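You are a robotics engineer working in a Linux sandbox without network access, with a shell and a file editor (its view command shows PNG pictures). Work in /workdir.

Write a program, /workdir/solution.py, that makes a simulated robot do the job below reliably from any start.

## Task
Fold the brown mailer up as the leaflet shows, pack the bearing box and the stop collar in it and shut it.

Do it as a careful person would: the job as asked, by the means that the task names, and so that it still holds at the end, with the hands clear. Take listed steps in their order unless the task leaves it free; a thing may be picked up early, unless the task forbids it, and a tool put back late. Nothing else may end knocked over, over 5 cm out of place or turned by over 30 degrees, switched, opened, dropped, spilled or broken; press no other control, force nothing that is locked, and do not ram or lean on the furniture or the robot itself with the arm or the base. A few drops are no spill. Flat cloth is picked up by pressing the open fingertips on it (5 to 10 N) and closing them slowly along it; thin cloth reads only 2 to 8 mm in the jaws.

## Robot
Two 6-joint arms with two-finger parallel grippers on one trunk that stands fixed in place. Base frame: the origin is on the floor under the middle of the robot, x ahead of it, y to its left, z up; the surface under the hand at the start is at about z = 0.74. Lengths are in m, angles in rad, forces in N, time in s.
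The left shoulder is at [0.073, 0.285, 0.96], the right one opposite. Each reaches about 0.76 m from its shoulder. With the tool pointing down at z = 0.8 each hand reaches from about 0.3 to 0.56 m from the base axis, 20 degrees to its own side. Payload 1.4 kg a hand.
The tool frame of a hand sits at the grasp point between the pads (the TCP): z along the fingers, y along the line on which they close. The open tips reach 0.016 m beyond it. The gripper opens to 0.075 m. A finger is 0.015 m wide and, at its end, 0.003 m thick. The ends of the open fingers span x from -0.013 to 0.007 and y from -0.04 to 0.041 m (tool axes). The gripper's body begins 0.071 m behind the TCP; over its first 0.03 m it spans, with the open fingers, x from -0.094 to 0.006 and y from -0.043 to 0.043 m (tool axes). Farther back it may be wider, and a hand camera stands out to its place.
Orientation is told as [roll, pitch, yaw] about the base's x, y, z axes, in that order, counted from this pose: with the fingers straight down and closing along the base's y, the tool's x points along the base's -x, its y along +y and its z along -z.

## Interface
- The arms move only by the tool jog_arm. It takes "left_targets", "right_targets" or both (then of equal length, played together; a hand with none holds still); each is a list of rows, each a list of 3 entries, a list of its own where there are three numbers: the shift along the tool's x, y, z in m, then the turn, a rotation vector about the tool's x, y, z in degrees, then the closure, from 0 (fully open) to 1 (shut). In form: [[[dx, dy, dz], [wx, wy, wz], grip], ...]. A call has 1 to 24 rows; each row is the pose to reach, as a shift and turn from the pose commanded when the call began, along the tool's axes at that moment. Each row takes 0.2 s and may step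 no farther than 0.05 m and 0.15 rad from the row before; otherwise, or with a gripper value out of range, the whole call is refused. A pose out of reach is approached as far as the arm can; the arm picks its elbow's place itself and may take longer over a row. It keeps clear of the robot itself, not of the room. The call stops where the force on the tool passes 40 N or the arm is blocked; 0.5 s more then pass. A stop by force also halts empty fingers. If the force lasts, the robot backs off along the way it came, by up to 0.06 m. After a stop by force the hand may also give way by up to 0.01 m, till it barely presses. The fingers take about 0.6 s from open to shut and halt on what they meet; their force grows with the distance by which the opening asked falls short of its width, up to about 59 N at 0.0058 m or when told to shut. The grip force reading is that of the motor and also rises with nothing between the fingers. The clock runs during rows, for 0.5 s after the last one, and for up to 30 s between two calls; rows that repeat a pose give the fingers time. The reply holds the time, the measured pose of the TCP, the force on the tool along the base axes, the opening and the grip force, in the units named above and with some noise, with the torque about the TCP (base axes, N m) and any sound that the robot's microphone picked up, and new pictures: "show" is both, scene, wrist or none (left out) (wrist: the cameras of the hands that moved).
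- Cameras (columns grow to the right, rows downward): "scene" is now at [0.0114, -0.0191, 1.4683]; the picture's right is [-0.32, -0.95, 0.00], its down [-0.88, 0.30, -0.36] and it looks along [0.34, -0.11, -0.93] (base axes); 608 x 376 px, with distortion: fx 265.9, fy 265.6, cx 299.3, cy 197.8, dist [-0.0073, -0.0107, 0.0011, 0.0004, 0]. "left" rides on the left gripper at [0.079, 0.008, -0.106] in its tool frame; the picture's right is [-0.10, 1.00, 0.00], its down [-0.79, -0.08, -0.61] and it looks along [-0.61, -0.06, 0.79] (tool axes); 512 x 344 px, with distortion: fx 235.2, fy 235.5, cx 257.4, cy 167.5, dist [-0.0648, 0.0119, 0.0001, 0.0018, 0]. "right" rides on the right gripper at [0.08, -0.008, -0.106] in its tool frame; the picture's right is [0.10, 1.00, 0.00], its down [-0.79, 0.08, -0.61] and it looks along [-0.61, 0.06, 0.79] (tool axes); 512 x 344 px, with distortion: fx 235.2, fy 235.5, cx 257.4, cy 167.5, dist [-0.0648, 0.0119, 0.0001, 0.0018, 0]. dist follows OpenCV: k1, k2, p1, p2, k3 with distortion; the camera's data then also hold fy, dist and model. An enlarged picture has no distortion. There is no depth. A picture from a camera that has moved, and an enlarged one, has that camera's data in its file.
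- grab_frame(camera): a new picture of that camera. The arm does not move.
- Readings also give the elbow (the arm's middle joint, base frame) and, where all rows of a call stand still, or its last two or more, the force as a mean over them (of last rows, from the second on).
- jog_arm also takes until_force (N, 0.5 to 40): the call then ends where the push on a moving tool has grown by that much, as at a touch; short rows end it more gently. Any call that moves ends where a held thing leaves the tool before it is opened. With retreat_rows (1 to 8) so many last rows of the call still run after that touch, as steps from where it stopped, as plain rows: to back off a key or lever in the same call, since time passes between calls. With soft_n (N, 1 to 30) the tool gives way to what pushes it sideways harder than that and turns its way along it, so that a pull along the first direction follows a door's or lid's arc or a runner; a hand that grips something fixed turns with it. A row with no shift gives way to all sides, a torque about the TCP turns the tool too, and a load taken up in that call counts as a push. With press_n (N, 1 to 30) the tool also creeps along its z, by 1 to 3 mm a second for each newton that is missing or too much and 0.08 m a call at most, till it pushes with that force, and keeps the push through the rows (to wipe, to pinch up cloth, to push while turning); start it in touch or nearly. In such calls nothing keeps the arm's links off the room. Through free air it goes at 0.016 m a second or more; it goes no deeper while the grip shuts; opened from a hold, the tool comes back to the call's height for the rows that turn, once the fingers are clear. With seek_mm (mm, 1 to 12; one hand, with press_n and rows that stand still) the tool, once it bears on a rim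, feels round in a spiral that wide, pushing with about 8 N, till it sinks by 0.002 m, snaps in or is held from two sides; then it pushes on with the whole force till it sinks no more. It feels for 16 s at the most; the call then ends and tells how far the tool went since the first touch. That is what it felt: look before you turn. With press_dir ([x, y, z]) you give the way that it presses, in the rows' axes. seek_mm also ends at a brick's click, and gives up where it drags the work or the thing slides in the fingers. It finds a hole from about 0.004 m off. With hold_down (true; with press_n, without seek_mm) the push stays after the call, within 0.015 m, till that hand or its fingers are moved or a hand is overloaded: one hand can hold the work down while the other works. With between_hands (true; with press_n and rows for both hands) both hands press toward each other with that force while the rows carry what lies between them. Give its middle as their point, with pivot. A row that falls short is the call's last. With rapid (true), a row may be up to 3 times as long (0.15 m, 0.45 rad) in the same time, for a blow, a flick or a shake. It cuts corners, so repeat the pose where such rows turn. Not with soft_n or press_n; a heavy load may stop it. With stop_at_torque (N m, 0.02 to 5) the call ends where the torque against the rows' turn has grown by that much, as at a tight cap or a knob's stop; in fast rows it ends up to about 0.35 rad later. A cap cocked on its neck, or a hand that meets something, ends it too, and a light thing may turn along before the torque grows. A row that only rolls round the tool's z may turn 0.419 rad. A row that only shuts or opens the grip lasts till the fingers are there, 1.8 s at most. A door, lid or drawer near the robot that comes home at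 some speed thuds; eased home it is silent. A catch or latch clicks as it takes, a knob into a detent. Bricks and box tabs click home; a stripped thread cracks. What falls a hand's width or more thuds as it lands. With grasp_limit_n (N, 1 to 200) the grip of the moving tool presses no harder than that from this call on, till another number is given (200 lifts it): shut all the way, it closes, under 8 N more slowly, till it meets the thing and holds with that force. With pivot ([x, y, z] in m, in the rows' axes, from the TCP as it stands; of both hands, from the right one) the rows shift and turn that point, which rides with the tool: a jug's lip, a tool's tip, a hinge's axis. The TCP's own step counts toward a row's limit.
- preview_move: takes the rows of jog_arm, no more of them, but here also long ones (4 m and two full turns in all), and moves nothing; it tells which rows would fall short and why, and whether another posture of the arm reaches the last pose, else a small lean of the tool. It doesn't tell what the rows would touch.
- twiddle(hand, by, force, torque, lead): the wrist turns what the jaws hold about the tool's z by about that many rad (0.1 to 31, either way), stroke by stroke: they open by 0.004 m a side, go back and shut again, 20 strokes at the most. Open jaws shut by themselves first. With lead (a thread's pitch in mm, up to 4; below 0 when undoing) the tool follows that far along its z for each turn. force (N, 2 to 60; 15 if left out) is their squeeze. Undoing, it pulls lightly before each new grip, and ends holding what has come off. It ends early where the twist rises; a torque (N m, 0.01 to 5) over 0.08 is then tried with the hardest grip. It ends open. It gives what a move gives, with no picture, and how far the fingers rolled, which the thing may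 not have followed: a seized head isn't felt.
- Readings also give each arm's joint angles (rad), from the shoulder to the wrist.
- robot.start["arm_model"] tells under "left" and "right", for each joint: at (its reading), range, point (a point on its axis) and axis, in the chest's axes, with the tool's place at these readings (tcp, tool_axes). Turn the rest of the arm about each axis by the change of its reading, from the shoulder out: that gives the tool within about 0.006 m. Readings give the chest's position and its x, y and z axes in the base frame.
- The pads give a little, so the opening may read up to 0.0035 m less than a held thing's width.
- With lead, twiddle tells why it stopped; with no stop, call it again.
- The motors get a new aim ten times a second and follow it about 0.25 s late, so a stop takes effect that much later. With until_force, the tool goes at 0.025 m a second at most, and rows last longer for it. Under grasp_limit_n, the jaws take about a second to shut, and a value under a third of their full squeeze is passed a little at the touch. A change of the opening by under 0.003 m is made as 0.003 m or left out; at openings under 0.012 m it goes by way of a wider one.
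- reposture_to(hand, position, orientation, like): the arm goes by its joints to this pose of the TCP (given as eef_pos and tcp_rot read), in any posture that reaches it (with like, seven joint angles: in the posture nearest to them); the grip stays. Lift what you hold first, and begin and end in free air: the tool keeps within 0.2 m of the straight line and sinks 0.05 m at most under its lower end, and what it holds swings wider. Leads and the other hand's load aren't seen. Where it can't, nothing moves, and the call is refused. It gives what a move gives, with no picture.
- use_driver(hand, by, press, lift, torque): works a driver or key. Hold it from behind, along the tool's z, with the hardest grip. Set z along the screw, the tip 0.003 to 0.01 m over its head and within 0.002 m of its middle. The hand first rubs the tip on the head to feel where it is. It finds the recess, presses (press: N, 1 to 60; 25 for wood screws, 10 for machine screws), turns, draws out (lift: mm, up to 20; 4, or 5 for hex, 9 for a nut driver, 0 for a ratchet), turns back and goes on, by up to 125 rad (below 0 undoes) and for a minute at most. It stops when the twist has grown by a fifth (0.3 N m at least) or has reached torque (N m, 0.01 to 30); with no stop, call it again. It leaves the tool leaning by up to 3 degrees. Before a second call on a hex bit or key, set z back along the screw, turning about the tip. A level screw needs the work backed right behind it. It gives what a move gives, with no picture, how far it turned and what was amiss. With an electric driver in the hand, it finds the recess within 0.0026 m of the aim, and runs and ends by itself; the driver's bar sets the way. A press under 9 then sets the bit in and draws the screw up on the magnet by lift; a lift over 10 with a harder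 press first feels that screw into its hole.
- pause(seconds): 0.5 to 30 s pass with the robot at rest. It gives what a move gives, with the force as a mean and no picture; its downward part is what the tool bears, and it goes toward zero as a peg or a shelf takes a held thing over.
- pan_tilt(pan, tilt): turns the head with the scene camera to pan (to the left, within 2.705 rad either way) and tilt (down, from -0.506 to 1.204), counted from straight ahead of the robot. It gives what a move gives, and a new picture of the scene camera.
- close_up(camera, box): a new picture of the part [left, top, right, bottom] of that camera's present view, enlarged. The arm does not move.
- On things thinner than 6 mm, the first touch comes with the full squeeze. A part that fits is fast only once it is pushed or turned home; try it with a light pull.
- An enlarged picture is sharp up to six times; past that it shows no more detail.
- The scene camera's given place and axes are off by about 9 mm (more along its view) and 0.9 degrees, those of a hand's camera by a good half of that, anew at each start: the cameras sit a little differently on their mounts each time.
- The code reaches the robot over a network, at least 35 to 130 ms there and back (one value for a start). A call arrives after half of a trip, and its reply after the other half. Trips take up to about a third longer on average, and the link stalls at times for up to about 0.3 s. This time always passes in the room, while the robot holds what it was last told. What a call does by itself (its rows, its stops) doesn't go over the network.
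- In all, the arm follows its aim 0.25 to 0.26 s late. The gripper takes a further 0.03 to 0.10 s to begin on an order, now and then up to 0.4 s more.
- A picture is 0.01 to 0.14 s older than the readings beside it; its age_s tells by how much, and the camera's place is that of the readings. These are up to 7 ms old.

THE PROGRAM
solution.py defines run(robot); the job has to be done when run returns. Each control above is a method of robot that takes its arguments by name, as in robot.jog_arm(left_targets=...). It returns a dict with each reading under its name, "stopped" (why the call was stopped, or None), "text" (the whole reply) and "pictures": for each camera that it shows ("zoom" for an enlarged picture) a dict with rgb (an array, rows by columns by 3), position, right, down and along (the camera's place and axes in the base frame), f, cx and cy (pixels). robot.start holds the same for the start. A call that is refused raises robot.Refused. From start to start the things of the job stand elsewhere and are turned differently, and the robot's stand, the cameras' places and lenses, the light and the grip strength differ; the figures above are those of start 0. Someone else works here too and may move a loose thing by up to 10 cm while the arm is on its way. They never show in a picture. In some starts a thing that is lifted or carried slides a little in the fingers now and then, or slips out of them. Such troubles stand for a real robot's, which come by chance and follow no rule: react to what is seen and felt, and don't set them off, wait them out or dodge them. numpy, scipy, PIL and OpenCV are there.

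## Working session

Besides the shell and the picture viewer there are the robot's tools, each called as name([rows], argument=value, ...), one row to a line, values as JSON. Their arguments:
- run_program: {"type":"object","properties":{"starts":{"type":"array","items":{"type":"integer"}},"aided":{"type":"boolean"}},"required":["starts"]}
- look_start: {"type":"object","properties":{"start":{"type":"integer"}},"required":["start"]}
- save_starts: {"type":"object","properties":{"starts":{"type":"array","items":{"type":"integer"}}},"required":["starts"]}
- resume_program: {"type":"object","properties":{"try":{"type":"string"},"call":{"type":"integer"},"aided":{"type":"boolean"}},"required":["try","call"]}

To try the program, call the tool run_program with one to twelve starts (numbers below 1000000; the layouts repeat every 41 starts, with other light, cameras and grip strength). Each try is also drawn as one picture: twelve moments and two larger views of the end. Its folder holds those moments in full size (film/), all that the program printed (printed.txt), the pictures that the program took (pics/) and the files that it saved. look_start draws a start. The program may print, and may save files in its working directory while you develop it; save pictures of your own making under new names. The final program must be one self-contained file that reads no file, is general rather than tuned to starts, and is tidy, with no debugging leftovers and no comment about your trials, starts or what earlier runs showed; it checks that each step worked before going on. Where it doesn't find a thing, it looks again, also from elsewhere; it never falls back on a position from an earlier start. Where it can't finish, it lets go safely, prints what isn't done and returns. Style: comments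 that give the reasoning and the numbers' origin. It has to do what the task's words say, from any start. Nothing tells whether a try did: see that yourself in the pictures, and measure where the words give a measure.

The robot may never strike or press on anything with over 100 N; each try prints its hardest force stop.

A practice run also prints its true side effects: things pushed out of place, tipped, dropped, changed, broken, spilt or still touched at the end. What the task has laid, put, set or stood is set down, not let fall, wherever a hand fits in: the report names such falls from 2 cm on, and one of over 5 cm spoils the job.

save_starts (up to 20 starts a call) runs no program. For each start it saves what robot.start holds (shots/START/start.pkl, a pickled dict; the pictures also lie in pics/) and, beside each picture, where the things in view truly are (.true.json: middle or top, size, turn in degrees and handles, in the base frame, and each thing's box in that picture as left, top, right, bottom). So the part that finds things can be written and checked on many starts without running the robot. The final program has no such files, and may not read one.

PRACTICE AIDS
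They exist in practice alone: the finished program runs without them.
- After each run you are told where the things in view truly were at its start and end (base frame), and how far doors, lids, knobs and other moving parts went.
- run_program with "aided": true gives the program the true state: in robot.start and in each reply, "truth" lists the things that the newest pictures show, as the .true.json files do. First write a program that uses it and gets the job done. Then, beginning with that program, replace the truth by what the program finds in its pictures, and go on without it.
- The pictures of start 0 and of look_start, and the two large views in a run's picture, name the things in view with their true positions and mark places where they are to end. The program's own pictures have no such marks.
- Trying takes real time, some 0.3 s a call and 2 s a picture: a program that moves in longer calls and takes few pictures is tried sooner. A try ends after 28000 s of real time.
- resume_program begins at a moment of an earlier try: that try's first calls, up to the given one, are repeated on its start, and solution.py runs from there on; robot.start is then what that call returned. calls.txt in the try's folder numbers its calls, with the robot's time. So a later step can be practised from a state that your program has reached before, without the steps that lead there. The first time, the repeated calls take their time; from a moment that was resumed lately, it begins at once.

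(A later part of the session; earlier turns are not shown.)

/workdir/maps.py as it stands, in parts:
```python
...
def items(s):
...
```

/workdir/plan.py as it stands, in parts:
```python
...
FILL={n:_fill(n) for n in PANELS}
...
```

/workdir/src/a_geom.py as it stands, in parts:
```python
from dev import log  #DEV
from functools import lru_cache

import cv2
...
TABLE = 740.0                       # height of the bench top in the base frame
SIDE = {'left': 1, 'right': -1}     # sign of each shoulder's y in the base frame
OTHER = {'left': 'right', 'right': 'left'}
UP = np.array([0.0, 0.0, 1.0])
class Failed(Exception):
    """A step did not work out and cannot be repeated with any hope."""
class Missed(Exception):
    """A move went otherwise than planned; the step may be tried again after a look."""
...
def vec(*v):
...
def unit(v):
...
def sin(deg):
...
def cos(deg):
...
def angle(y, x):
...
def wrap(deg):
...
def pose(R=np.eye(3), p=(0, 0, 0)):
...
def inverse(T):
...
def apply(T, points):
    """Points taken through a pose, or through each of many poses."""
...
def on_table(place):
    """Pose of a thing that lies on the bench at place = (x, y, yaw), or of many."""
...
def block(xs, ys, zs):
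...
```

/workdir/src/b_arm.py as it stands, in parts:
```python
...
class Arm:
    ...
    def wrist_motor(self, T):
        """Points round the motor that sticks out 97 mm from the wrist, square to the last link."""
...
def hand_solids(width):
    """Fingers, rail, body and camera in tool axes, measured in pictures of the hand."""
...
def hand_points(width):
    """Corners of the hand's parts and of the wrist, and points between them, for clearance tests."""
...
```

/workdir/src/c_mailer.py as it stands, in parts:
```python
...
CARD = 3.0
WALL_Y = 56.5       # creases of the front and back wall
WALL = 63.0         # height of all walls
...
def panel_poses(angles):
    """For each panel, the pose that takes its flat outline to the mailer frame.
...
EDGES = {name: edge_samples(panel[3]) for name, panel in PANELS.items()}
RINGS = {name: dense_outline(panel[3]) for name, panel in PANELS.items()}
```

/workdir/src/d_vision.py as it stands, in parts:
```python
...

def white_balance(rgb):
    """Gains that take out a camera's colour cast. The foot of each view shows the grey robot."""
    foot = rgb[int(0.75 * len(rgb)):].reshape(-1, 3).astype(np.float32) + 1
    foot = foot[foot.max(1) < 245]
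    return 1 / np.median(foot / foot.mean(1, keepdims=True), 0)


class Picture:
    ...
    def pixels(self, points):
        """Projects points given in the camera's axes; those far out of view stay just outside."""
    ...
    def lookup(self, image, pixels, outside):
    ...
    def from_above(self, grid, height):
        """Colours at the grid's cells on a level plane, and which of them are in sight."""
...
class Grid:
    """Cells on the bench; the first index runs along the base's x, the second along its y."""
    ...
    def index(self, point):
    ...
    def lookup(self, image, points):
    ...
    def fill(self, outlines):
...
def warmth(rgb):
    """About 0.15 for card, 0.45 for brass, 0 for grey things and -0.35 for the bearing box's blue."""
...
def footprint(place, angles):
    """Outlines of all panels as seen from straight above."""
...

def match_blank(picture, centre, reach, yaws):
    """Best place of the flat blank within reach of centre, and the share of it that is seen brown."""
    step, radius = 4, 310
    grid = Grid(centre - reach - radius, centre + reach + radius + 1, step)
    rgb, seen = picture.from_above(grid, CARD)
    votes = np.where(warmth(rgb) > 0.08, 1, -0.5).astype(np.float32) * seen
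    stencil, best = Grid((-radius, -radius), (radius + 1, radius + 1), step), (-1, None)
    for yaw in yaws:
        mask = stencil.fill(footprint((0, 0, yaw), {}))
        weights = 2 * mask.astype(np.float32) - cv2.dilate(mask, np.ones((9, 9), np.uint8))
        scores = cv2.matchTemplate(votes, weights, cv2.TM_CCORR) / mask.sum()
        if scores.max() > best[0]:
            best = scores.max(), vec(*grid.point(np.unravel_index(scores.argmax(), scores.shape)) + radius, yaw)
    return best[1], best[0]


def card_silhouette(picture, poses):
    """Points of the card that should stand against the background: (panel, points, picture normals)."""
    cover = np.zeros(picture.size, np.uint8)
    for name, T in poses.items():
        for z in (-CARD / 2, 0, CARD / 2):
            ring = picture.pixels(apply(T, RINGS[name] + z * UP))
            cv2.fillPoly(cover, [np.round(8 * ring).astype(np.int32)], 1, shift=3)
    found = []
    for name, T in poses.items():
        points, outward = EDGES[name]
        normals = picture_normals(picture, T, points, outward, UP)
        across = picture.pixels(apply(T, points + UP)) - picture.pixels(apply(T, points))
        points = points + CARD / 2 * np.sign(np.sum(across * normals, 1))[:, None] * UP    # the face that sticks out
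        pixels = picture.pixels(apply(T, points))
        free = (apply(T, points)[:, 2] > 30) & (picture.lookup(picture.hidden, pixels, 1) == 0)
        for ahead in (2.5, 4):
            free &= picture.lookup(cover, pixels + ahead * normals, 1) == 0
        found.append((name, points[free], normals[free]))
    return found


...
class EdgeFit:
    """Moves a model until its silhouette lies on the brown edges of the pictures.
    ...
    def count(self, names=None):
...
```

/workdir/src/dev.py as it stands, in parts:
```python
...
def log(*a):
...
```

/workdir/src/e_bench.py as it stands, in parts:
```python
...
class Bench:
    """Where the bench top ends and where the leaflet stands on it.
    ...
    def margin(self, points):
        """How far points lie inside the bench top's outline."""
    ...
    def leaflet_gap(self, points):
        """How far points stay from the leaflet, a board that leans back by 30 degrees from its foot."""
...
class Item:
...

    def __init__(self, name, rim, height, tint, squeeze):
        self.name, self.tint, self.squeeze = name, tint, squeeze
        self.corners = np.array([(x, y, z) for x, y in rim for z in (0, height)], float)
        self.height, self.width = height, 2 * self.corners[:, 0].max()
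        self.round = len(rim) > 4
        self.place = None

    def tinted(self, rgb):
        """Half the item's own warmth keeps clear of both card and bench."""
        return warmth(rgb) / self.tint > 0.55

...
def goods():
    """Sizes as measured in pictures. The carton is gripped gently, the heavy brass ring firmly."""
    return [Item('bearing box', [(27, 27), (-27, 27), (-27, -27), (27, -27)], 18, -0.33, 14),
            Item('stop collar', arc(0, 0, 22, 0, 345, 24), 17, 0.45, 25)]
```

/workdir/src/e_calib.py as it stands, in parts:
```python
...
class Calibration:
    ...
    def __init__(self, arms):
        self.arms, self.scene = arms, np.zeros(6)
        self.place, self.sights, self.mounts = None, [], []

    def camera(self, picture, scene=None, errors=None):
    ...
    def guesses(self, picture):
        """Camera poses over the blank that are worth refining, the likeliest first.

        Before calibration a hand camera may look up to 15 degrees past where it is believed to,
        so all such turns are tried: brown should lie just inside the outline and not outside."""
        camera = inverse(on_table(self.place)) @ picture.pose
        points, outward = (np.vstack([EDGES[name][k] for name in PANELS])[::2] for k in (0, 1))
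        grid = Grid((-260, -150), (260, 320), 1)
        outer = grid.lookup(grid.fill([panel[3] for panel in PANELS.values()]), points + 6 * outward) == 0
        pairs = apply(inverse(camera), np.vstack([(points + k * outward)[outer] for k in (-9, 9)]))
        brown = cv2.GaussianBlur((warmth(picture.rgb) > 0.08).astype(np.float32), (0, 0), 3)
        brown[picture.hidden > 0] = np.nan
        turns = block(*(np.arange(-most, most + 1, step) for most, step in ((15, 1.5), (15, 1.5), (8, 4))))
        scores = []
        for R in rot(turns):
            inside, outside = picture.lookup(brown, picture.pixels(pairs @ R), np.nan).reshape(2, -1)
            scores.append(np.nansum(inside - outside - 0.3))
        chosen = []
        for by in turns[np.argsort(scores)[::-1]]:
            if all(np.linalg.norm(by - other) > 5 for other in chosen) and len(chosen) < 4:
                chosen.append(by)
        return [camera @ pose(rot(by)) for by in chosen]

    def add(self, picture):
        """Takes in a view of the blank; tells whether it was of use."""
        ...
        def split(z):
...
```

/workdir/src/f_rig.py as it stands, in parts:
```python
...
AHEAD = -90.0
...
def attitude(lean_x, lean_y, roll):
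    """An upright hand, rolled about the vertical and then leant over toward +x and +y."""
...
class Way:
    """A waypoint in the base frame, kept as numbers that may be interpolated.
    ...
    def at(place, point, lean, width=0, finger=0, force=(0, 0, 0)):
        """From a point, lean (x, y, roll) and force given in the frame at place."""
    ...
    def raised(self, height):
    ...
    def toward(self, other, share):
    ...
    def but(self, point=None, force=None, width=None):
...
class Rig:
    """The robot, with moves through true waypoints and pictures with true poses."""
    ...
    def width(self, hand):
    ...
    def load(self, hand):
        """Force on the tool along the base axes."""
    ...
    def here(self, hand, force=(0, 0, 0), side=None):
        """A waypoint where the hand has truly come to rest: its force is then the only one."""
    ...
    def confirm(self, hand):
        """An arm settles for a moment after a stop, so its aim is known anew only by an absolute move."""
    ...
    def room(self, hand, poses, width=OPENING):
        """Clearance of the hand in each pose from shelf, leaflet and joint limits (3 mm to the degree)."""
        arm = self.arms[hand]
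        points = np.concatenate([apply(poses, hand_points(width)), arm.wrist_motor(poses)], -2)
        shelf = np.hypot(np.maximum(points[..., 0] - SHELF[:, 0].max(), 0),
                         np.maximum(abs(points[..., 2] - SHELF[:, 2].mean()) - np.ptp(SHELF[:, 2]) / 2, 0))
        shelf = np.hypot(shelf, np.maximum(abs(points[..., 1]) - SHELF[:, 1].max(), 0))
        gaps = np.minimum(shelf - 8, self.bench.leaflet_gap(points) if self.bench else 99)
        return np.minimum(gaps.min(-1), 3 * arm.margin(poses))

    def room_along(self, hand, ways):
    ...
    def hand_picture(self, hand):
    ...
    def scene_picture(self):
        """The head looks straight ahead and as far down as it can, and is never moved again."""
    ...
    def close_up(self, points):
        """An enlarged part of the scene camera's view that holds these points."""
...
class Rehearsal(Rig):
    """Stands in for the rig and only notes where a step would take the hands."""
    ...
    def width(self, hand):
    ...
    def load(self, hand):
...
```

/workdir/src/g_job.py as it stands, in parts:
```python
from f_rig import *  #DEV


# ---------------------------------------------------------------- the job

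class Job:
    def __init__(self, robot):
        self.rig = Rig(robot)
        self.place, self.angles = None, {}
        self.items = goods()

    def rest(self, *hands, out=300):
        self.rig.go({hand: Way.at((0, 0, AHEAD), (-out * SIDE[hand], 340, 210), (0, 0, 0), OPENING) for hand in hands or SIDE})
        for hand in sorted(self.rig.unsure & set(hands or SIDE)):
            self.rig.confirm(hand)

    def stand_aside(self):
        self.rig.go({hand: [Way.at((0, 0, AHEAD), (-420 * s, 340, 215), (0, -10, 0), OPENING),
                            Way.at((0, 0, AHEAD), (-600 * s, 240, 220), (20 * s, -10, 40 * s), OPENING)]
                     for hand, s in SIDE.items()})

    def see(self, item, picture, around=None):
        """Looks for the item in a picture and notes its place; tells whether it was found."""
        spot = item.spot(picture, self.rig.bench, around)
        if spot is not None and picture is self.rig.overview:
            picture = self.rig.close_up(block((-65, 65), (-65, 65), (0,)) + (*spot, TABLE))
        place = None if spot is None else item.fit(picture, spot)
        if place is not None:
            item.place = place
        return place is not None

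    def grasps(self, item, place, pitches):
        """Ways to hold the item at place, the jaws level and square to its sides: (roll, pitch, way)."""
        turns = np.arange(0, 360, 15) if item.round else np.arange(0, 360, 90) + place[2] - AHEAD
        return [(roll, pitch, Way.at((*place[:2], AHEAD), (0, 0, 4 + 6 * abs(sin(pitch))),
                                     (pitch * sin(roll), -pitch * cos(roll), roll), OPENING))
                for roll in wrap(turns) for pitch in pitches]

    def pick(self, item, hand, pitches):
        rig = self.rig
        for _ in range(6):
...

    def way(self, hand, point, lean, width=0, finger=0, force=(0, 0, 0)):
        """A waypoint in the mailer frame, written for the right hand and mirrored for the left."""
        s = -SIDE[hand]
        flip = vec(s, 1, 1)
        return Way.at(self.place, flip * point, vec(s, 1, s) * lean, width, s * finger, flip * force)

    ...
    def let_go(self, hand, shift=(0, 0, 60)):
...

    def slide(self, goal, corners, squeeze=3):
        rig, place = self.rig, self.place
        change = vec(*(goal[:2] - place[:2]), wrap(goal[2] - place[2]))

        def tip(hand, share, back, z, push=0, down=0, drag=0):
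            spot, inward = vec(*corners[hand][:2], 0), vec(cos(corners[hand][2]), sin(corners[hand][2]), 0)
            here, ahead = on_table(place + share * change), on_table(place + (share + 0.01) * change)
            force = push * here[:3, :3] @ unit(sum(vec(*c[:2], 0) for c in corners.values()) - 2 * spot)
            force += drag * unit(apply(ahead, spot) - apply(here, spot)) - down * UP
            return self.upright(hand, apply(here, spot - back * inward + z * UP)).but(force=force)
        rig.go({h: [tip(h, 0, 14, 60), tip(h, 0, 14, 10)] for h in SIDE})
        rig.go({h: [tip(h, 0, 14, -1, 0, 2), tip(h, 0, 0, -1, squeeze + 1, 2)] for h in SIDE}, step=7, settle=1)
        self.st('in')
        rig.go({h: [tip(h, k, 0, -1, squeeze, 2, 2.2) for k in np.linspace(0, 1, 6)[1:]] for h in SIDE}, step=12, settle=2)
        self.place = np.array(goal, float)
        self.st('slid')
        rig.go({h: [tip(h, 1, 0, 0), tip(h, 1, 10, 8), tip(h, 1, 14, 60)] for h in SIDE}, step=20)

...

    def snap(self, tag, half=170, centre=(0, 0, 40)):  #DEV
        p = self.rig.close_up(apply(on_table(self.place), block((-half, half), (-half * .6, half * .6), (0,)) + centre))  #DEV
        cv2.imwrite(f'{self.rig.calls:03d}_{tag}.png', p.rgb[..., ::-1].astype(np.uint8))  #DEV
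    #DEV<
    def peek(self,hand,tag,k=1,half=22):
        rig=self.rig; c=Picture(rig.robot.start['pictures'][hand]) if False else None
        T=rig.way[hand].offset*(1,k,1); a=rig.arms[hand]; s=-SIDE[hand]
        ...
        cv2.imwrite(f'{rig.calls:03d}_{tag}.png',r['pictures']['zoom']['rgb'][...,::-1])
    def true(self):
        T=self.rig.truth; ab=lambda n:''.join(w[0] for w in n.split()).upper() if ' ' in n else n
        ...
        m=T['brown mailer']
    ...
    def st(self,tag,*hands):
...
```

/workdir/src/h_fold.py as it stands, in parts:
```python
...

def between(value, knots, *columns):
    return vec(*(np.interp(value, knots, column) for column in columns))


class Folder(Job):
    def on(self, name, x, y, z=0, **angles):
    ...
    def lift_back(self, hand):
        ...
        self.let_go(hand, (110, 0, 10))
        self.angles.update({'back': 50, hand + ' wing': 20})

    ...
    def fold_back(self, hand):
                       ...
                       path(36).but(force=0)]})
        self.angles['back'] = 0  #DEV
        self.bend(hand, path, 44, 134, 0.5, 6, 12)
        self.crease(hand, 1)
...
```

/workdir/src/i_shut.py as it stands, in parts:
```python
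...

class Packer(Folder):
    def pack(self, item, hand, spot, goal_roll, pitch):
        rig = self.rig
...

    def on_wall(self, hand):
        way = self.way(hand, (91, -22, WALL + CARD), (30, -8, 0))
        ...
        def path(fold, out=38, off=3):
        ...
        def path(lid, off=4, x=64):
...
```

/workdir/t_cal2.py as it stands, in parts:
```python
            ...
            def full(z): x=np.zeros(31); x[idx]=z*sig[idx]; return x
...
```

```bash
cd /workdir; python3 - <<'E'
p='src/a_geom.py'; s=open(p).read()
s=s.replace("from functools import lru_cache\n","from copy import copy\nfrom functools import lru_cache\n")
s+='''

def box_gap(points, solid):
    """How far points lie outside the upright box round a solid."""
    return np.linalg.norm(np.maximum(np.maximum(solid.min(0) - points, points - solid.max(0)), 0), axis=-1)


def between(value, knots, *columns):
    """Each column of a table, interpolated at value."""
    return vec(*(np.interp(value, knots, column) for column in columns))
'''
open(p,'w').write(s)
p='src/h_fold.py'; s=open(p).read()
s=s.replace('''def between(value, knots, *columns):
    return vec(*(np.interp(value, knots, column) for column in columns))


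''','').replace("        self.angles['back'] = 0  #DEV\n","").replace("self.angles.update({'back': 50, hand + ' wing': 20})","self.angles.update({'back': 44, hand + ' wing': 20})")
open(p,'w').write(s)

p='src/f_rig.py'; s=open(p).read()
old=s[s.index("        shelf = np.hypot(np.maximum(points[..., 0]"):s.index("        return np.minimum(gaps.min(-1)")]
s=s.replace(old,"        gaps = np.minimum(box_gap(points, SHELF) - 8, self.bench.leaflet_gap(points) if self.bench else 99)\n")
open(p,'w').write(s)

p='src/d_vision.py'; s=open(p).read()
old=s[s.index("def match_blank("):s.index("def card_silhouette(")]
new='''def match_mailer(picture, angles, centre, reach, yaws):
    """Best place of the mailer within reach of centre, and the share of it that is seen brown."""
    eye, step = picture.pose[:3, 3], 4

    def cast(yaw):      # the outlines as the camera sees them against the bench
        return [(eye + (ring - eye) * (TABLE + CARD - eye[2]) / (ring[:, 2:] - eye[2]))[:, :2] - centre
                for ring in footprint((*centre, yaw), angles)]

    radius = step * (int(np.linalg.norm(np.vstack(cast(yaws[0]) + cast(yaws[-1])), axis=1).max()) // step + 6)
    grid = Grid(centre - reach - radius, centre + reach + radius + 1, step)
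    rgb, seen = picture.from_above(grid, CARD)
    votes = np.where(warmth(rgb) > BROWN, 1, -0.5).astype(np.float32) * seen
    stencil, best = Grid((-radius, -radius), (radius + 1, radius + 1), step), (-1, None)
    for yaw in yaws:
        mask = stencil.fill(cast(yaw))
        weights = 2 * mask.astype(np.float32) - cv2.dilate(mask, np.ones((9, 9), np.uint8))
        scores = cv2.matchTemplate(votes, weights, cv2.TM_CCORR) / mask.sum()
        if scores.max() > best[0]:
            best = scores.max(), vec(*grid.point(np.unravel_index(scores.argmax(), scores.shape)) + radius, yaw)
    return best[1], best[0]


def card_cover(picture, poses):
    """The pixels that the card covers, for panel poses given in the camera's axes."""
    cover = np.zeros(picture.size, np.uint8)
    for name, T in poses.items():
        for z in (-CARD / 2, 0, CARD / 2):
            ring = picture.pixels(apply(T, RINGS[name] + z * UP))
            cv2.fillPoly(cover, [np.round(8 * ring).astype(np.int32)], 1, shift=3)
    return cover


'''
s=s.replace(old,new)
old=s[s.index("    cover = np.zeros(picture.size, np.uint8)\n",s.index("def card_silhouette(")):s.index("    found = []\n")]
i=s.index("def card_silhouette("); s=s[:i]+s[i:].replace(old+"    found = []\n","    cover, found = card_cover(picture, poses), []\n",1)
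s=s.replace("def white_balance(","BROWN = 0.08        # half the card's warmth\n\n\ndef white_balance(")
open(p,'w').write(s)
p='src/e_calib.py'; s=open(p).read()
s=s.replace("warmth(picture.rgb) > 0.08","warmth(picture.rgb) > BROWN")
open(p,'w').write(s)

p='src/g_job.py'; s=open(p).read()
dev=s[s.index("    def snap(self"):]
dev=dev[:dev.index("    def peek(")]+dev[dev.index("    def true(self)"):]
hands=s[s.index("    def way(self, hand"):s.index("    def slide(self, goal")]
new='''from f_rig import *  #DEV


# ---------------------------------------------------------------- finding things

# Lean, roll and height of the hand for the calibration views: between them they move every joint.
SIGHTS = (((10, -10, 0), 110), ((35, 0, 20), 75), ((15, -20, 85), 100), ((20, -15, -40), 90))


class Job:
    """What is known of the mailer and the goods, and the looks and touches that all steps share."""

    def __init__(self, robot):
        self.rig = Rig(robot)
        self.place, self.angles = None, {}
        self.items = goods()

    def rest(self, *hands):
        """Takes hands up and to the sides, out of the scene camera's view of the mailer."""
        hands = hands or tuple(SIDE)
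        self.rig.go({hand: Way.at((0, 0, AHEAD), (-300 * SIDE[hand], 340, 210), (0, 0, 0), OPENING) for hand in hands})
        for hand in sorted(self.rig.unsure & set(hands)):
            self.rig.confirm(hand)

    def stand_aside(self):
        """Takes both hands out of the view of the whole bench, and gives a picture of it."""
        self.rig.go({hand: [Way.at((0, 0, AHEAD), (-420 * s, 340, 215), (0, -10, 0), OPENING),
                            Way.at((0, 0, AHEAD), (-600 * s, 240, 220), (20 * s, -10, 40 * s), OPENING)]
                     for hand, s in SIDE.items()})
        return self.rig.scene_picture()

    def survey(self):
        """Finds the flat blank and calibrates on it, anew if it has not lain still meanwhile."""
        rig = self.rig
        for _ in range(3):
            picture = self.stand_aside()
            self.place, share = match_mailer(picture, {}, vec(400, -50), 300, np.arange(-180, 180, 4))
            log('blank', self.place, round(share, 2))
            if share < 0.4:
                continue
            rig.bench = Bench(picture, self.place)
            enough = self.calibrate()
            picture = self.stand_aside()
            self.locate()
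            shift = self.place - rig.calibration.place
            if enough and np.linalg.norm(shift[:2]) < 5 and abs(wrap(shift[2])) < 1.5:
                rig.bench = Bench(picture, self.place)
                return
        raise Failed('the flat mailer could not be found and measured')

    def calibrate(self):
        """Shows the blank to all cameras; tells whether each hand got at least three good views."""
        rig = self.rig
        rig.calibration.begin(self.place)
        enough = rig.calibration.add(rig.close_up(np.vstack(footprint(self.place, {}))))
        spots = block((-90, -45, 0, 45, 90), range(-40, 161, 20), (0,))
        for hand in SIDE:
            s, views = -SIDE[hand], 0
            for lap, ((lean_x, lean_y, roll), height) in enumerate(SIGHTS * 2):
                if lap >= len(SIGHTS) and views >= 3:
                    break
                lean = (s * lean_x, lean_y, s * roll)
                sight = attitude(*lean) @ (-73, 0, 122)     # from the middle of the view to the fingertips
                ways = [Way.at((*spot[:2], AHEAD), (height + 5 * lap * (lap >= len(SIGHTS))) * sight / sight[2], lean, OPENING)
                        for spot in apply(on_table(self.place), spots)]
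                room = rig.room(hand, np.array([way.pose for way in ways]))
                cost = np.hypot(2 * spots[:, 0], spots[:, 1] - 70) + [abs(way.point[0] - 400) for way in ways]
                if room.max() > 12:
                    rig.go({hand: ways[np.where(room > 12, cost, np.inf).argmin()]}, settle=2)
                    views += rig.calibration.add(rig.hand_picture(hand))
            enough &= views >= 3
            self.rest(hand)
        self.place = rig.calibration.place
        log('calibrated', round(rig.calibration.cost), self.place, *(a.errors[:6].round(1) for a in rig.arms.values()))
        return enough

    def locate(self, *names):
        """Measures the mailer's place and the named folds in an enlarged scene picture."""
        rig = self.rig
        for _ in range(3):
            corners = np.vstack(footprint(self.place, self.angles))
            picture = rig.close_up(np.vstack([corners + shift for shift in block((-15, 15), (-15, 15), (0,))]))
            camera, brown = inverse(picture.pose), warmth(cv2.GaussianBlur(picture.rgb, (0, 0), 1)) > BROWN
            seen = picture.hidden == 0

            def model(x):
                angles = {**self.angles, **dict(zip(names, x[3:]))}
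                return [{name: camera @ on_table(x[:3]) @ T for name, T in panel_poses(angles).items()}]

            def overlap(x):
                cover = card_cover(picture, model(x)[0]) > 0
                return np.sum(cover & brown & seen) / max(np.sum((cover | brown) & seen), 1)

            def fitted(x):
                fit = EdgeFit([picture], model, x, [15, 15, 5] + [20] * len(names), (20, 14, 9, 5, 3, 2))
                log('locate', names, fit.x.round(1), 'moved', (fit.x[:3] - self.place).round(1), fit.count(), round(fit.share(), 2), 'iou', round(overlap(fit.x), 3), self.true())
                return fit.x

            x = fitted(np.r_[self.place, [self.angles.get(name, 0) for name in names]])
            # Edges are sought only near the model, so a fold that stands quite otherwise is found by its area.
            for k in range(3, len(x)):
                other = max((np.r_[x[:k], fold, x[k + 1:]] for fold in range(-30, 111, 10)), key=overlap)
                if overlap(other) > overlap(x) + 0.004:
                    x = max(x, fitted(other), key=overlap)
            self.picture = picture  #DEV
            if overlap(x) > 0.75:
                self.place = x[:3]
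                self.angles.update(zip(names, x[3:]))
                return
            yaws = self.place[2] + np.arange(-44, 45, 4)
            self.place, _ = match_mailer(rig.scene_picture(), self.angles, self.place[:2], 140, yaws)
            log('searched', self.place, _)
        raise Failed('the mailer does not look as it should')

    def see(self, item, picture, around=None, floor=0):
        """Looks for the item in a picture and notes its place; tells whether it was found."""
        spot = item.spot(picture, self.rig.bench, around)
        if spot is not None and picture is self.rig.overview:
            picture = self.rig.close_up(block((-65, 65), (-65, 65), (0,)) + (*spot, TABLE))
        place = None if spot is None else item.fit(picture, spot, floor)
        if place is not None:
            item.place = place
        return place is not None

    def find(self, item):
        """Looks for the item over the whole bench, then with the hand cameras where the robot hides it."""
        rig = self.rig
        if self.see(item, self.stand_aside()):
            return
        for out in (330, 480, 150):
            for hand, s in SIDE.items():
                rig.go({hand: Way.at((0, 0, AHEAD), (-out * s, 360, 220), (0, 0, 0), OPENING)}, settle=1)
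                found = self.see(item, rig.hand_picture(hand))
                self.rest(hand)
                if found:
                    return
        raise Failed(f'the {item.name} cannot be found')

'''+hands+dev
open(p,'w').write(new)

p='src/e_calib.py'; s=open(p).read()
s=s.replace('''        self.arms, self.scene = arms, np.zeros(6)
        self.place, self.sights, self.mounts = None, [], []
''','''        self.arms = arms
        self.begin(None)

    def begin(self, place):
        """Starts afresh, with the blank's rough place."""
        self.scene, self.place, self.sights, self.mounts = np.zeros(6), place, [], []
        for arm in self.arms.values():
            arm.errors = ARM_USUAL.copy()
''')
open(p,'w').write(s)

p='src/i_shut.py'; s=open(p).read()
old=s[s.index("    def pack(self"):s.index("    def on_wall(")]
s=s.replace(old,'').replace("class Packer(Folder):","class Shutter(Folder):")
open(p,'w').write(s)
E
cat > src/j_move.py <<'E'
from i_shut import *  #DEV


# ---------------------------------------------------------------- placing the mailer

def find_grips():
    """Spots where a fingertip catches the blank's edge: (x, y, inward, leeway, panel that must lie flat)."""
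    half = [(146, -63, 135, 50, 'front'), (146, 63, 225, 50, 'back'), (83, 231, 216, 50, 'back'),
            (227, 0, 180, 15, 'right outer')]
    grips = half + [(-x, y, 180 - inward, leeway, panel) for x, y, inward, leeway, panel in half]
    grips.append((0, -114, 90, 40, 'front'))

    def faces(a, b):
        return abs(wrap(angle(b[1] - a[1], b[0] - a[0]) - a[2])) < a[3]
    # Two tips hold the blank if each lies where the other pushes; 230 mm leave room for both hands.
    return [(a, b) for a in grips for b in grips if faces(a, b) and faces(b, a) and np.hypot(a[0] - b[0], a[1] - b[1]) > 230]


GRIPS = find_grips()
MIDDLE = vec(0, 65, 0)      # of the flat blank's area


def upright(hand, point):
    """A shut hand at a point of the bench, leaning just a little for reach or off the shelf."""
    away = point[:2] - (60, 300 * SIDE[hand])
    lean = np.interp(np.linalg.norm(away), (400, 500), (0, -12)) * unit(away)
    lean[0] += np.interp(point[0], (200, 260), (12, 0))
    return Way(np.r_[point, 0, 0, 0, -lean[1], lean[0], -60 * SIDE[hand] + 0.4 * angle(away[1], away[0]), 0, 0])


def remoteness(places, goal):
    """How far the blank has yet to go, in mm; a degree moves the fingertips by about 2.5 mm."""
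    shift = apply(on_table(places), MIDDLE) - apply(on_table(goal), MIDDLE)
    return np.linalg.norm(shift, axis=-1) + 2.5 * abs(wrap(places[..., 2] - goal[2]))


class Script:
    """What some steps take up round the mailer: hand poses, spots pressed on the bench, and card."""

    def __init__(self, job, steps, angles):
        double, frame = copy(job), inverse(on_table(job.place))
        double.rig, double.angles = Rehearsal(job.rig), dict(angles)
        self.card = apply(frame, np.vstack(footprint(job.place, angles)))
        for step, hand in steps:
            getattr(double, step)(hand)
        noted = {hand: ways for hand, ways in double.rig.noted.items() if ways}
        self.poses = {hand: frame @ np.array([way.pose for way in ways]) for hand, ways in noted.items()}
        points = apply(frame, [way.point for ways in noted.values() for way in ways])
        self.feet = np.vstack([points[points[:, 2] < 8], RINGS['base']])
        self.angles = double.angles

    def room(self, rig, place, floor=-np.inf):
        """Least clearance with the mailer at place. The costly tests are spared once it is below floor."""
        frame = on_table(place)
        room = min(rig.bench.leaflet_gap(apply(frame, self.card)).min(), rig.bench.margin(apply(frame, self.feet)).min(),
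                   *(3 * rig.arms[hand].margin(frame @ poses).min() for hand, poses in self.poses.items()))
        for hand, poses in self.poses.items():
            if room > floor:
                room = min(room, rig.room(hand, frame @ poses).min())
        return room

    def best_place(self, rig, places, near, enough):
        """The place with the most room, up to enough mm; among equals the one closest to near."""
        toll, best = 0.03 * remoteness(places, near), (-np.inf, None)
        for k in np.argsort(toll):
            if enough - toll[k] > best[0]:
                best = max(best, (min(self.room(rig, places[k], best[0] + toll[k]), enough) - toll[k], k), key=lambda b: b[0])
        return places[best[1]], best[0] + toll[best[1]]

    def low_parts(self, place):
        """Outlines of all that comes near enough to the bench to brush one of the goods."""
        outlines = footprint(place, {})
        for poses in self.poses.values():
            for points in apply(on_table(place) @ poses, np.vstack([hand_points(OPENING), *hand_solids(OPENING)[:8]])):
                low = points[points[:, 2] < TABLE + 40, :2]
                if len(low):
                    outlines.append(cv2.convexHull(low.astype(np.float32))[:, 0])
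        return outlines


class Mover(Shutter):
    """Slides the mailer about: no one place on the bench lets the arms reach every fold."""

    def map_reach(self):
        """Notes where on the bench each hand can set an upright fingertip down."""
        self.spots = Grid((100, -700), (720, 720), 20)
        points = np.column_stack([self.spots.points, np.full(len(self.spots.points), TABLE)])
        self.reach = {}
        for hand in SIDE:
            ways = [upright(hand, point) for point in points]
            room = np.minimum(*(self.rig.room(hand, np.array([way.raised(z).pose for way in ways]), 0) for z in (0, 60)))
            self.reach[hand] = np.minimum(room, self.rig.bench.margin(points)).reshape(self.spots.shape)

    def plan_stroke(self, place, goal, obstacles=()):
        """The slide that brings the mailer closest to goal: (places on the way, a grip for each hand)."""
        bench, start, end = self.rig.bench, apply(on_table(place), MIDDLE), apply(on_table(goal), MIDDLE)
        changes = np.array([(*(far * (end - start) + aside)[:2], share * wrap(goal[2] - place[2]))
                            for far in (1, 0.5, 0) for share in (1, 0.75, 0.5, 0.35, 0.2, 0.1, 0)
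                            for aside in block((0, -25, 25, -60, 60), (0, -50, 50), (0,))])
        paths = vec(*start[:2], place[2]) + changes[:, None] * np.linspace(0, 1, 10)[:, None]
        paths[..., :2] = apply(on_table(paths), -MIDDLE)[..., :2]
        frames = on_table(paths)
        card = apply(frames, apply(inverse(on_table(place)), np.vstack(footprint(place, self.angles))))
        gap = bench.leaflet_gap(card).min(-1)
        for obstacle in obstacles:
            gap = np.minimum(gap, np.linalg.norm(card[..., :2] - obstacle[:2], axis=-1).min(-1) - 40)
        support = bench.margin(apply(frames, MIDDLE))
        fine = ((gap >= np.minimum(gap[:, :1] - 2, 10)) & (support >= np.minimum(support[:, :1] - 4, 70))).all(1)
        best = (remoteness(place, goal), None)
        for grips in GRIPS:
            if all(abs(self.angles.get(grip[4], 0)) < 12 for grip in grips):
                left, right = (apply(frames, (*grip[:2], 0)) for grip in grips)
                room = np.minimum(self.spots.lookup(self.reach['left'], left), self.spots.lookup(self.reach['right'], right))
                room = np.minimum(room, left[..., 1] - right[..., 1] - 30).min(1)      # the arms must not cross
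                cost = np.where(fine & (room > 10), remoteness(paths[:, -1], goal) - 0.05 * np.minimum(room, 40), np.inf)
                if cost.min() < best[0] - 4 * (best[1] is None):
                    best = (cost.min(), (paths[cost.argmin()], dict(zip(SIDE, grips))))
        return best[1]

    def plan_strokes(self, place, goal):
        """All slides from place to goal, as far as any can be found."""
        strokes = []
        while len(strokes) < 8 and remoteness(place, goal) > 10 and (stroke := self.plan_stroke(place, goal)):
            strokes.append(stroke)
            place = stroke[0][-1]
        return strokes

    def slide(self, path, grips):
        """Two fingertips squeeze the blank between them with 3 N and take it along the path."""
        rig, frames = self.rig, on_table(path)

        def tips(k, back, z, squeeze=0, down=0, drag=0):
            ways = {}
            for hand, (x, y, inward, _, _) in grips.items():
                spot, across = vec(x, y, 0), vec(*grips[OTHER[hand]][:2], 0) - (x, y, 0)
                force = squeeze * frames[k, :3, :3] @ unit(across) - down * UP
                if drag:    # what joints and fingertips lose to friction is added along the way
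                    force += drag * unit(apply(frames[k], spot) - apply(frames[k - 1], spot) + 1e-6)
                point = apply(frames[k], spot - back * vec(cos(inward), sin(inward), 0) + z * UP)
                ways[hand] = upright(hand, point).but(force=force)
            return ways

        def go(*rows, **options):
            rig.go({hand: [row[hand] for row in rows] for hand in SIDE}, **options)
        go(tips(0, 14, 110 if self.angles else 60), tips(0, 14, 10))
        go(tips(0, 14, -1, 0, 2), tips(0, 0, -1, 4, 2), step=7, settle=1)
        self.st('in')
        go(*(tips(k, 0, -1, 3, 2, 2.2) for k in range(1, len(path))), step=12, settle=2)
        self.place = path[-1]
        self.st('slid')
        go(tips(-1, 0, 0), tips(-1, 10, 8), tips(-1, 14, 110 if self.angles else 60), step=20)

    def drag(self, goal):
        """Takes the tray to goal by its front wall."""
        rig, hand = self.rig, 'right' if self.place[1] + goal[1] < 60 else 'left'

        def astride():
            return self.way(hand, (30, -WALL_Y, 42), (12, -3, 90), 40)
        rig.go({hand: astride().raised(60)})
        rig.go({hand: astride()}, step=15)
        rig.gripping.add(hand)
        rig.go({hand: astride()}, settle=4, grasp_limit_n=25)
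        self.st('front wall', hand)
        pull = unit(np.r_[goal[:2] - self.place[:2], 0] + 1e-6)
        self.place = np.array(goal, float)
        rig.go({hand: astride().but(force=0.6 * pull)}, step=10, settle=2)
        self.st('dragged', hand)
        rig.gripping.discard(hand)
        rig.go({hand: rig.here(hand)}, settle=3, grasp_limit_n=200)
        self.let_go(hand, (10, 0, 70))
E
cat > src/k_goods.py <<'E'
from j_move import *  #DEV


# ---------------------------------------------------------------- handling the goods

def holding(spot, roll, pitch, floor=0):
    """Level jaws round a thing at spot, the hand pitched toward its camera, the tips 4 mm off the floor."""
    lean = (pitch * sin(roll), -pitch * cos(roll), roll)
    way = Way.at((*spot[:2], AHEAD), (0, 0, floor + 4 + 6 * abs(sin(pitch))), lean, OPENING)
    return way.but(way.point - 8 * way.pose[:3, 2] / way.pose[2, 2] * (1, 1, 0))    # the pads bear 8 mm up


class Packer(Mover):
    """Moves the goods out of the way, and later into the tray."""

    def grasp(self, hand, spot, rolls, pitch):
        """The best way to hold a thing at spot with one of these rolls: (merit, roll)."""
        card = np.vstack([apply(on_table(self.place) @ T, EDGES[name][0]) for name, T in panel_poses(self.angles).items()])
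        card = np.vstack([card[card[:, 2] > TABLE + 10], (0, 0, 0)])

        def merit(roll):
            way = holding(spot, roll, pitch)
            points = apply(inverse(way.pose), card)
            gap = min(box_gap(points, solid).min() for solid in hand_solids(OPENING))
            room = self.rig.room_along(hand, [way, way.raised(30), way.raised(70)])
            return min(room, gap + 10, 40) - 0.2 * abs(pitch) - 0.05 * abs(roll)
        return max((merit(roll), roll) for roll in wrap(rolls))

    def pick(self, item, hand, pitch):
        """Takes the item after a close look from above it; tells whether it is in the jaws."""
        rig, aimed = self.rig, item.place
        merit, roll = self.grasp(hand, aimed, item.rolls(), pitch)
        log('grasp', item.name, hand, aimed, roll, pitch, round(merit), rig.truth.get(item.name, {}).get('centre'))
        rig.go({hand: holding(aimed, roll, pitch).raised(60)}, settle=1)
        if not self.see(item, rig.hand_picture(hand), aimed):
            self.rest(hand)
            self.find(item)
            return False
        change = item.place - aimed
        skew = 0 if item.round else (change[2] + 45) % 90 - 45
        if np.linalg.norm(change[:2]) > 15 or abs(skew) > 8:
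            return False
        way = holding(item.place, roll + skew, pitch)
        rig.go({hand: [way.raised(30), way]}, step=15, settle=1)
        self.st('down', hand)
        rig.gripping.add(hand)
        rig.go({hand: way}, settle=4, grasp_limit_n=item.squeeze)
        self.st('grip', hand)
        if not self.holds(item, hand):
            self.release(hand, OPENING, way.raised(60))
        return hand in rig.gripping

    def holds(self, item, hand):
        """The pads give, so the opening reads up to 3.5 mm less than the item's width."""
        return abs(self.rig.width(hand) - item.width + 1.5) < 4

    def release(self, hand, width, away):
        rig = self.rig
        rig.gripping.discard(hand)
        rig.go({hand: [rig.here(hand).but(width=width)] * 3 + [away.but(width=width)]}, step=20, grasp_limit_n=200)

    def set_down(self, item, hand, goal):
        self.rig.go({hand: goal.raised(12)}, step=15)
        self.st('carried', hand)
        if not self.holds(item, hand):
            raise Missed(f'the {item.name} has slipped out')
        self.rig.go({hand: goal.raised(-4)}, step=6, settle=1)
        self.st('set', hand)

    def free_spot(self, item, busy):
        """The nearest spot off the busy ground that is well on the bench, in plain view and in easy reach."""
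        bench, points = self.rig.bench, self.spots.points
        stretch = np.hypot(points[:, 0] - 60, abs(points[:, 1]) - 300)
        wants = [busy(points) - 60, bench.margin(points) - 70, points[:, 0] - 300, 470 - stretch,
                 bench.leaflet_gap(np.column_stack([points, np.full(len(points), TABLE)])) - 100]
        wants += [np.linalg.norm(points - other.place[:2], axis=1) - 150 for other in self.items if other is not item]
        return points[np.argmax(np.minimum(wants, 0).sum(0) - 0.1 * np.linalg.norm(points - item.place[:2], axis=1))]

    def park(self, item, spot):
        """Carries the item to spot, just clear of the bench so that a slip does no harm."""
        rig, rolls = self.rig, np.arange(-90, 91, 30)

        def merit(choice):
            hand, pitch = choice
            return min(self.grasp(hand, item.place, item.rolls(), pitch)[0], self.grasp(hand, spot, rolls, pitch)[0])
        hand, pitch = max(((hand, pitch) for hand in SIDE for pitch in (0, 20, -20, 35, -35)), key=merit)
        if merit((hand, pitch)) < -10:
            raise Failed(f'no hand can get at the {item.name}')
        if self.pick(item, hand, pitch):
            goal = holding(spot, self.grasp(hand, spot, rolls, pitch)[1], pitch)
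            rig.go({hand: [rig.way[hand].raised(14), goal.raised(14)]}, step=20)
            self.set_down(item, hand, goal)
            self.release(hand, OPENING, goal.raised(60))
            item.place = vec(*spot, 0)
            if not self.see(item, rig.hand_picture(hand), spot):
                self.rest(hand)
                self.find(item)
        self.rest(hand)

    def stowing(self, item):
        """The hand that will pack the item, its merit at the item, and the way that sets it in the tray."""
        (x, y), roll, pitch = item.berth
        merit, hand = max((self.grasp(hand, item.place, item.rolls(), pitch)[0], hand) for hand in SIDE)
        spot = apply(on_table(self.place), (x, y, 0))
        return hand, merit, holding(spot, self.place[2] - AHEAD - SIDE[hand] * roll, pitch, CARD)

    def stow(self, item):
        rig, (hand, _, goal) = self.rig, self.stowing(item)
        if self.pick(item, hand, item.berth[2]):
            way = rig.way[hand]
            over = goal.but(goal.point + 90 * (UP + 0.4 * (goal.pose[:3, 2] / goal.pose[2, 2] - UP)))
            # It stays low, where a slip does no harm, until 260 mm from the tray's middle.
            share = max(1 - 260 / np.linalg.norm((way.point - goal.point)[:2]), 0)
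            near = way.toward(goal, share)
            rig.go({hand: [way.raised(14), near.raised(14), near.toward(goal, 0.2 * (share > 0)).raised(90), over]}, step=30, settle=1)
            self.st('over', hand)
            self.set_down(item, hand, goal)
            self.release(hand, item.width + 7, over)
        self.rest(hand)

    def packed(self, item):
        """Looks into the tray for the item."""
        picture = self.rig.close_up(apply(on_table(self.place), block((-110, 110), (-70, 70), (0, WALL))))
        found = self.see(item, picture, self.place, CARD)
        x, y, _ = apply(inverse(on_table(self.place)), (*item.place[:2], 0))
        log('packed?', item.name, found, round(x), round(y), self.rig.truth.get(item.name, {}).get('centre'))
        return found and abs(x) < 80 and abs(y) < 50
E
python3 - <<'E'
p='/workdir/src/e_bench.py'; s=open(p).read()
s=s.replace("def __init__(self, name, rim, height, tint, squeeze):\n        self.name, self.tint, self.squeeze = name, tint, squeeze","def __init__(self, name, rim, height, tint, squeeze, berth):\n        self.name, self.tint, self.squeeze, self.berth = name, tint, squeeze, berth")
s=s.replace("    def tinted(self",'''    def rolls(self):
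        """Rolls of the hand at which the jaws are square to the item's sides."""
        return np.arange(0, 360, 15) if self.round else np.arange(0, 360, 90) + self.place[2] + 90

    def tinted(self''')
s=s.replace("18, -0.33, 14)","18, -0.33, 14, ((-25, -4), 0, 20))").replace("17, 0.45, 25)","17, 0.45, 25, ((42, 0), 90, 0))")
open(p,'w').write(s)
E
cat > /tmp/m6.py <<'E'
import sys,time; sys.path.insert(0,'/workdir'); sys.path.insert(0,'/workdir/src')
from k_goods import *
print(len(GRIPS))
def phases(h):
    o=OTHER[h]
    return [('lift_back',h)],[('lift_front',h),('fold_back',h),('fold_front',h),('ears',h),('ears',o),('roll_side',o),('seat',o),('roll_side',h),('seat',h)],[('fold_wing',o),('fold_wing',h),('bend_tuck',h),('lower_lid',h),('tuck_in',h)]
def mirror(P,h): return P if h=='right' else P*(1,-1,-1)-(0,0,180)
PA=block(range(250,461,15),range(-200,51,25),range(-135,-89,5)); PB=block(range(415,466,5),range(-70,31,10),range(-98,-89,1)); PC=block(range(360,411,10),range(-40,41,10),range(-96,-83,2))
for s in range(10):
    j=pickle.load(open(f'surv/{s}.pkl','rb')); j.__class__=Packer; rig=j.rig; rig.bench=Bench(rig.overview,j.place); j.angles={}
    t=time.time(); j.map_reach(); print(s,j.place.round(),'t',round(time.time()-t,1))
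    for h in SIDE:
        a,b,c=phases(h); t=time.time()
        A=Script(j,a,{}); B=Script(j,b,A.angles); C=Script(j,c,B.angles)
        pb,rb=B.best_place(rig,mirror(PB,h),mirror(vec(435,-20,-94),h),20); pa,ra=A.best_place(rig,mirror(PA,h),(pb+j.place*0+pb)/2,30); pc,rc=C.best_place(rig,mirror(PC,h),vec(386,0,-90),15)
        t1=time.time()-t; st=j.plan_strokes(j.place,pa); j.angles=A.angles; s2=j.plan_strokes(pa,pb); j.angles={}
        print('   ',h[0],pa,round(ra),pb,round(rb),pc,round(rc),'t',round(t1,1),round(time.time()-t-t1,1),len(st),round(remoteness(st[-1][0][-1] if st else j.place,pa)),len(s2),round(remoteness(s2[-1][0][-1] if s2 else pa,pb)))
E
python3 /tmp/m6.py
```

```text
26Traceback (most recent call last):
  File "/tmp/m6.py", line 10, in <module>
    j=pickle.load(open(f'surv/{s}.pkl','rb')); j.__class__=Packer; rig=j.rig; rig.bench=Bench(rig.overview,j.place); j.angles={}
AttributeError: Can't get attribute 'Packer' on <module 'i_shut' from '/workdir/src/i_shut.py'>
```

```bash
cd /workdir; sed -i 's/^print(len(GRIPS))/import i_shut; i_shut.Packer=Packer/' /tmp/m6.py; python3 /tmp/m6.py
```

```text
0 [355. -94. -20.] t 0.6
    l [340.  25. -90.] 30 [440.  30. -88.] 12 [390.  -0. -90.] 15 t 2.2 0.1 1 0 1 0
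    r [340.   0. -95.] 30 [435. -20. -94.] 8 [390.   0. -90.] 15 t 2.5 0.1 1 0 1 0
1 [ 280.  -21. -105.] t 0.6
    l [325.  25. -85.] 30 [440.  20. -85.] 12 [390.  10. -88.] 15 t 3.4 0.1 1 0 1 0
    r [325.   0. -95.] 30 [445. -10. -92.] 15 [390.  10. -88.] 15 t 3.0 0.2 1 0 1 0
2 [ 300.  -71. -122.] t 0.6
    l [325.  25. -85.] 30 [445.  20. -88.] 19 [370.  -0. -90.] 15 t 2.3 0.1 1 0 1 0
    r [325. -25. -95.] 30 [440. -20. -94.] 12 [370.   0. -90.] 15 t 2.4 0.1 1 0 1 0
3 [ 408.    6. -103.] t 0.6
    l [385.  25. -70.] 30 [420.  40. -90.] -11 [360.  30. -84.] 11 t 3.7 0.1 1 0 0 90
    r [ 355.   25. -110.] 30 [415.  30. -95.] 2 [360.  30. -84.] 12 t 4.1 0.1 1 0 1 0
4 [ 376. -136.   38.] t 0.5
    l [325.  25. -85.] 30 [435.  20. -88.] 9 [390.  -0. -90.] 15 t 3.0 0.1 2 0 1 0
    r [325.   0. -95.] 30 [435. -10. -95.] 8 [390.   0. -90.] 15 t 3.4 0.1 2 0 1 0
5 [ 238.   14. -115.] t 0.5
    l [325. 125. -65.] 30 [415.  40. -90.] -41 [390. -20. -92.] 15 t 5.0 0.1 1 0 0 210
    r [ 295.   50. -100.] 11 [415. -70. -98.] -34 [380. -20. -92.] 15 t 5.6 0.1 1 0 1 0
6 [466. -63. -77.] t 0.6
    l [415. 100. -80.] 30 [450.  30. -86.] 8 [380.  -0. -90.] 15 t 1.5 0.1 1 0 1 0
    r [ 415. -100. -100.] 30 [450. -20. -93.] 8 [380.   0. -90.] 15 t 1.5 0.1 1 0 1 0
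7 [ 310. -179. -107.] t 0.6
    l [355. 100. -80.] 30 [425.  20. -90.] -2 [390.  -0. -90.] 15 t 4.9 0.2 2 0 1 0
    r [310.  50. -95.] 22 [415. -20. -98.] 1 [390.   0. -90.] 15 t 4.6 0.1 1 0 1 0
8 [ 377. -188.  -69.] t 0.6
    l [370.  25. -90.] 30 [450.  20. -88.] 20 [390.  -0. -90.] 15 t 1.2 0.1 1 0 1 0
    r [370. -25. -95.] 30 [450. -30. -95.] 20 [390.   0. -90.] 15 t 1.3 0.1 1 0 1 0
9 [336.  14. -95.] t 0.6
    l [325.  25. -85.] 30 [435.  20. -88.] 9 [390.  -0. -90.] 15 t 3.1 0.1 1 0 1 0
    r [325. -75. -95.] 30 [445. -70. -95.] 12 [390.   0. -90.] 15 t 3.2 0.1 1 0 1 0
```

```bash
cd /workdir; cat > /tmp/m7.py <<'E'
exec(open('/tmp/m6.py').read().split('for s in range')[0])
from scipy.spatial import cKDTree
import h_fold; h_fold.Folder=Folder
from plan import FILL,handpts
def ld(s):
    j=pickle.load(open(f'surv/{s}.pkl','rb')); j.__class__=Packer; j.rig.bench=Bench(j.rig.overview,j.place); j.angles={}; return j
for s,h,pl in((3,'right',(440,0,-94)),(5,'left',(440,30,-87)),(7,'left',(440,30,-87)),(9,'right',(445,-30,-94))):
    j=ld(s); rig=j.rig; F=on_table(pl); print(s,rig.bench.foot)
    A={'back':44,h+' wing':20}
    for st in phases(h)[1]:
        S=Script(j,[st],A); A=S.angles; o=[f'card {rig.bench.leaflet_gap(apply(F,S.card)).min():.0f} feet {rig.bench.margin(apply(F,S.feet)).min():.0f}']
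        for k,p in S.poses.items():
            g=np.minimum(rig.bench.leaflet_gap(apply(F@p,hand_points(75))).min(1),rig.bench.leaflet_gap(rig.arms[k].wrist_motor(F@p)).min(1))
            o+=[f'{k[0]}{i}:{g[i]:.0f}' for i in np.flatnonzero(g<15)]
        if len(o)>1 or st[0]=='lift_front': print('  ',st,*o)
j=ld(9); h='right'; F=on_table((440,-20,-94)); S=Script(j,[('lift_front',h)],{})
for b in(44,50,55,60,65,70,75):
    PP=panel_poses({'back':b,'right wing':20}); T=cKDTree(np.vstack([apply(F@PP[n],FILL[n][::3]) for n in('back','lid','tuck','left wing','right wing','left back ear','right back ear')]))
    print(b,[(k,round(T.query(j.rig.arms[k].wrist_motor(F@p).mean(1))[0].min()-33),round(T.query(apply(F@p,hand_points(75)).reshape(-1,3))[0].min())) for k,p in S.poses.items()])
j.rig.bench.foot=None
for yaw in range(-180,1,15):
    o=[]
    for y in range(-200,201,100):
        r=np.array([min(j.rig.room(k,on_table((x,y,yaw))@p).min() for k,p in S.poses.items()) for x in range(260,481,20)]); xs=np.arange(260,481,20)[r>8]
        o.append(f'{xs.min()}-{xs.max()}' if len(xs) else '   .   ')
    print(yaw,*o)
E
python3 /tmp/m7.py
```

```text
3 (array([748., -60.]), array([ 500., -388.]))
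   ('lift_front', 'right') card 103 feet 80
   ('fold_back', 'right') card 103 feet 98 r1:-24 r2:-0 r30:-10
   ('ears', 'right') card 103 feet 87 r0:14 r1:-36 r2:0
5 (array([612., 132.]), array([ 540., -280.]))
   ('lift_front', 'left') card 13 feet 188
   ('ears', 'right') card 37 feet 246 r0:-4 r1:-58 r2:-71 r3:-42 r4:-34 r5:-21 r6:-6 r7:9
   ('roll_side', 'right') card 46 feet 246 r34:11
7 (array([620.,  16.]), array([ 604., -400.]))
   ('lift_front', 'left') card 41 feet 116
   ('ears', 'right') card 75 feet 184 r1:-26 r2:-23 r3:5
9 (array([672., 184.]), array([ 640., -236.]))
   ('lift_front', 'right') card 70 feet 108
   ('fold_back', 'right') card 70 feet 177 r2:-8
44 [('left', 103, 33), ('right', 68, 61)]
50 [('left', 88, 28), ('right', 55, 61)]
55 [('left', 75, 25), ('right', 44, 61)]
60 [('left', 60, 21), ('right', 31, 61)]
65 [('left', 45, 17), ('right', 19, 53)]
70 [('left', 30, 12), ('right', 6, 41)]
75 [('left', 14, 8), ('right', -8, 31)]
-180    .       .       .       .       .   
-165    .       .       .       .       .   
-150    .       .       .       .       .   
-135    .       .       .       .       .   
-120    .       .       .       .       .   
-105    .    460-460 460-480 460-460    .   
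-90    .    440-480 440-480 440-440    .   
-75 420-460 420-460 420-440    .       .   
-60    .    400-420    .       .       .   
-45    .       .       .       .       .   
-30    .       .       .       .       .   
-15    .       .       .       .       .   
0    .       .       .       .       .   
```

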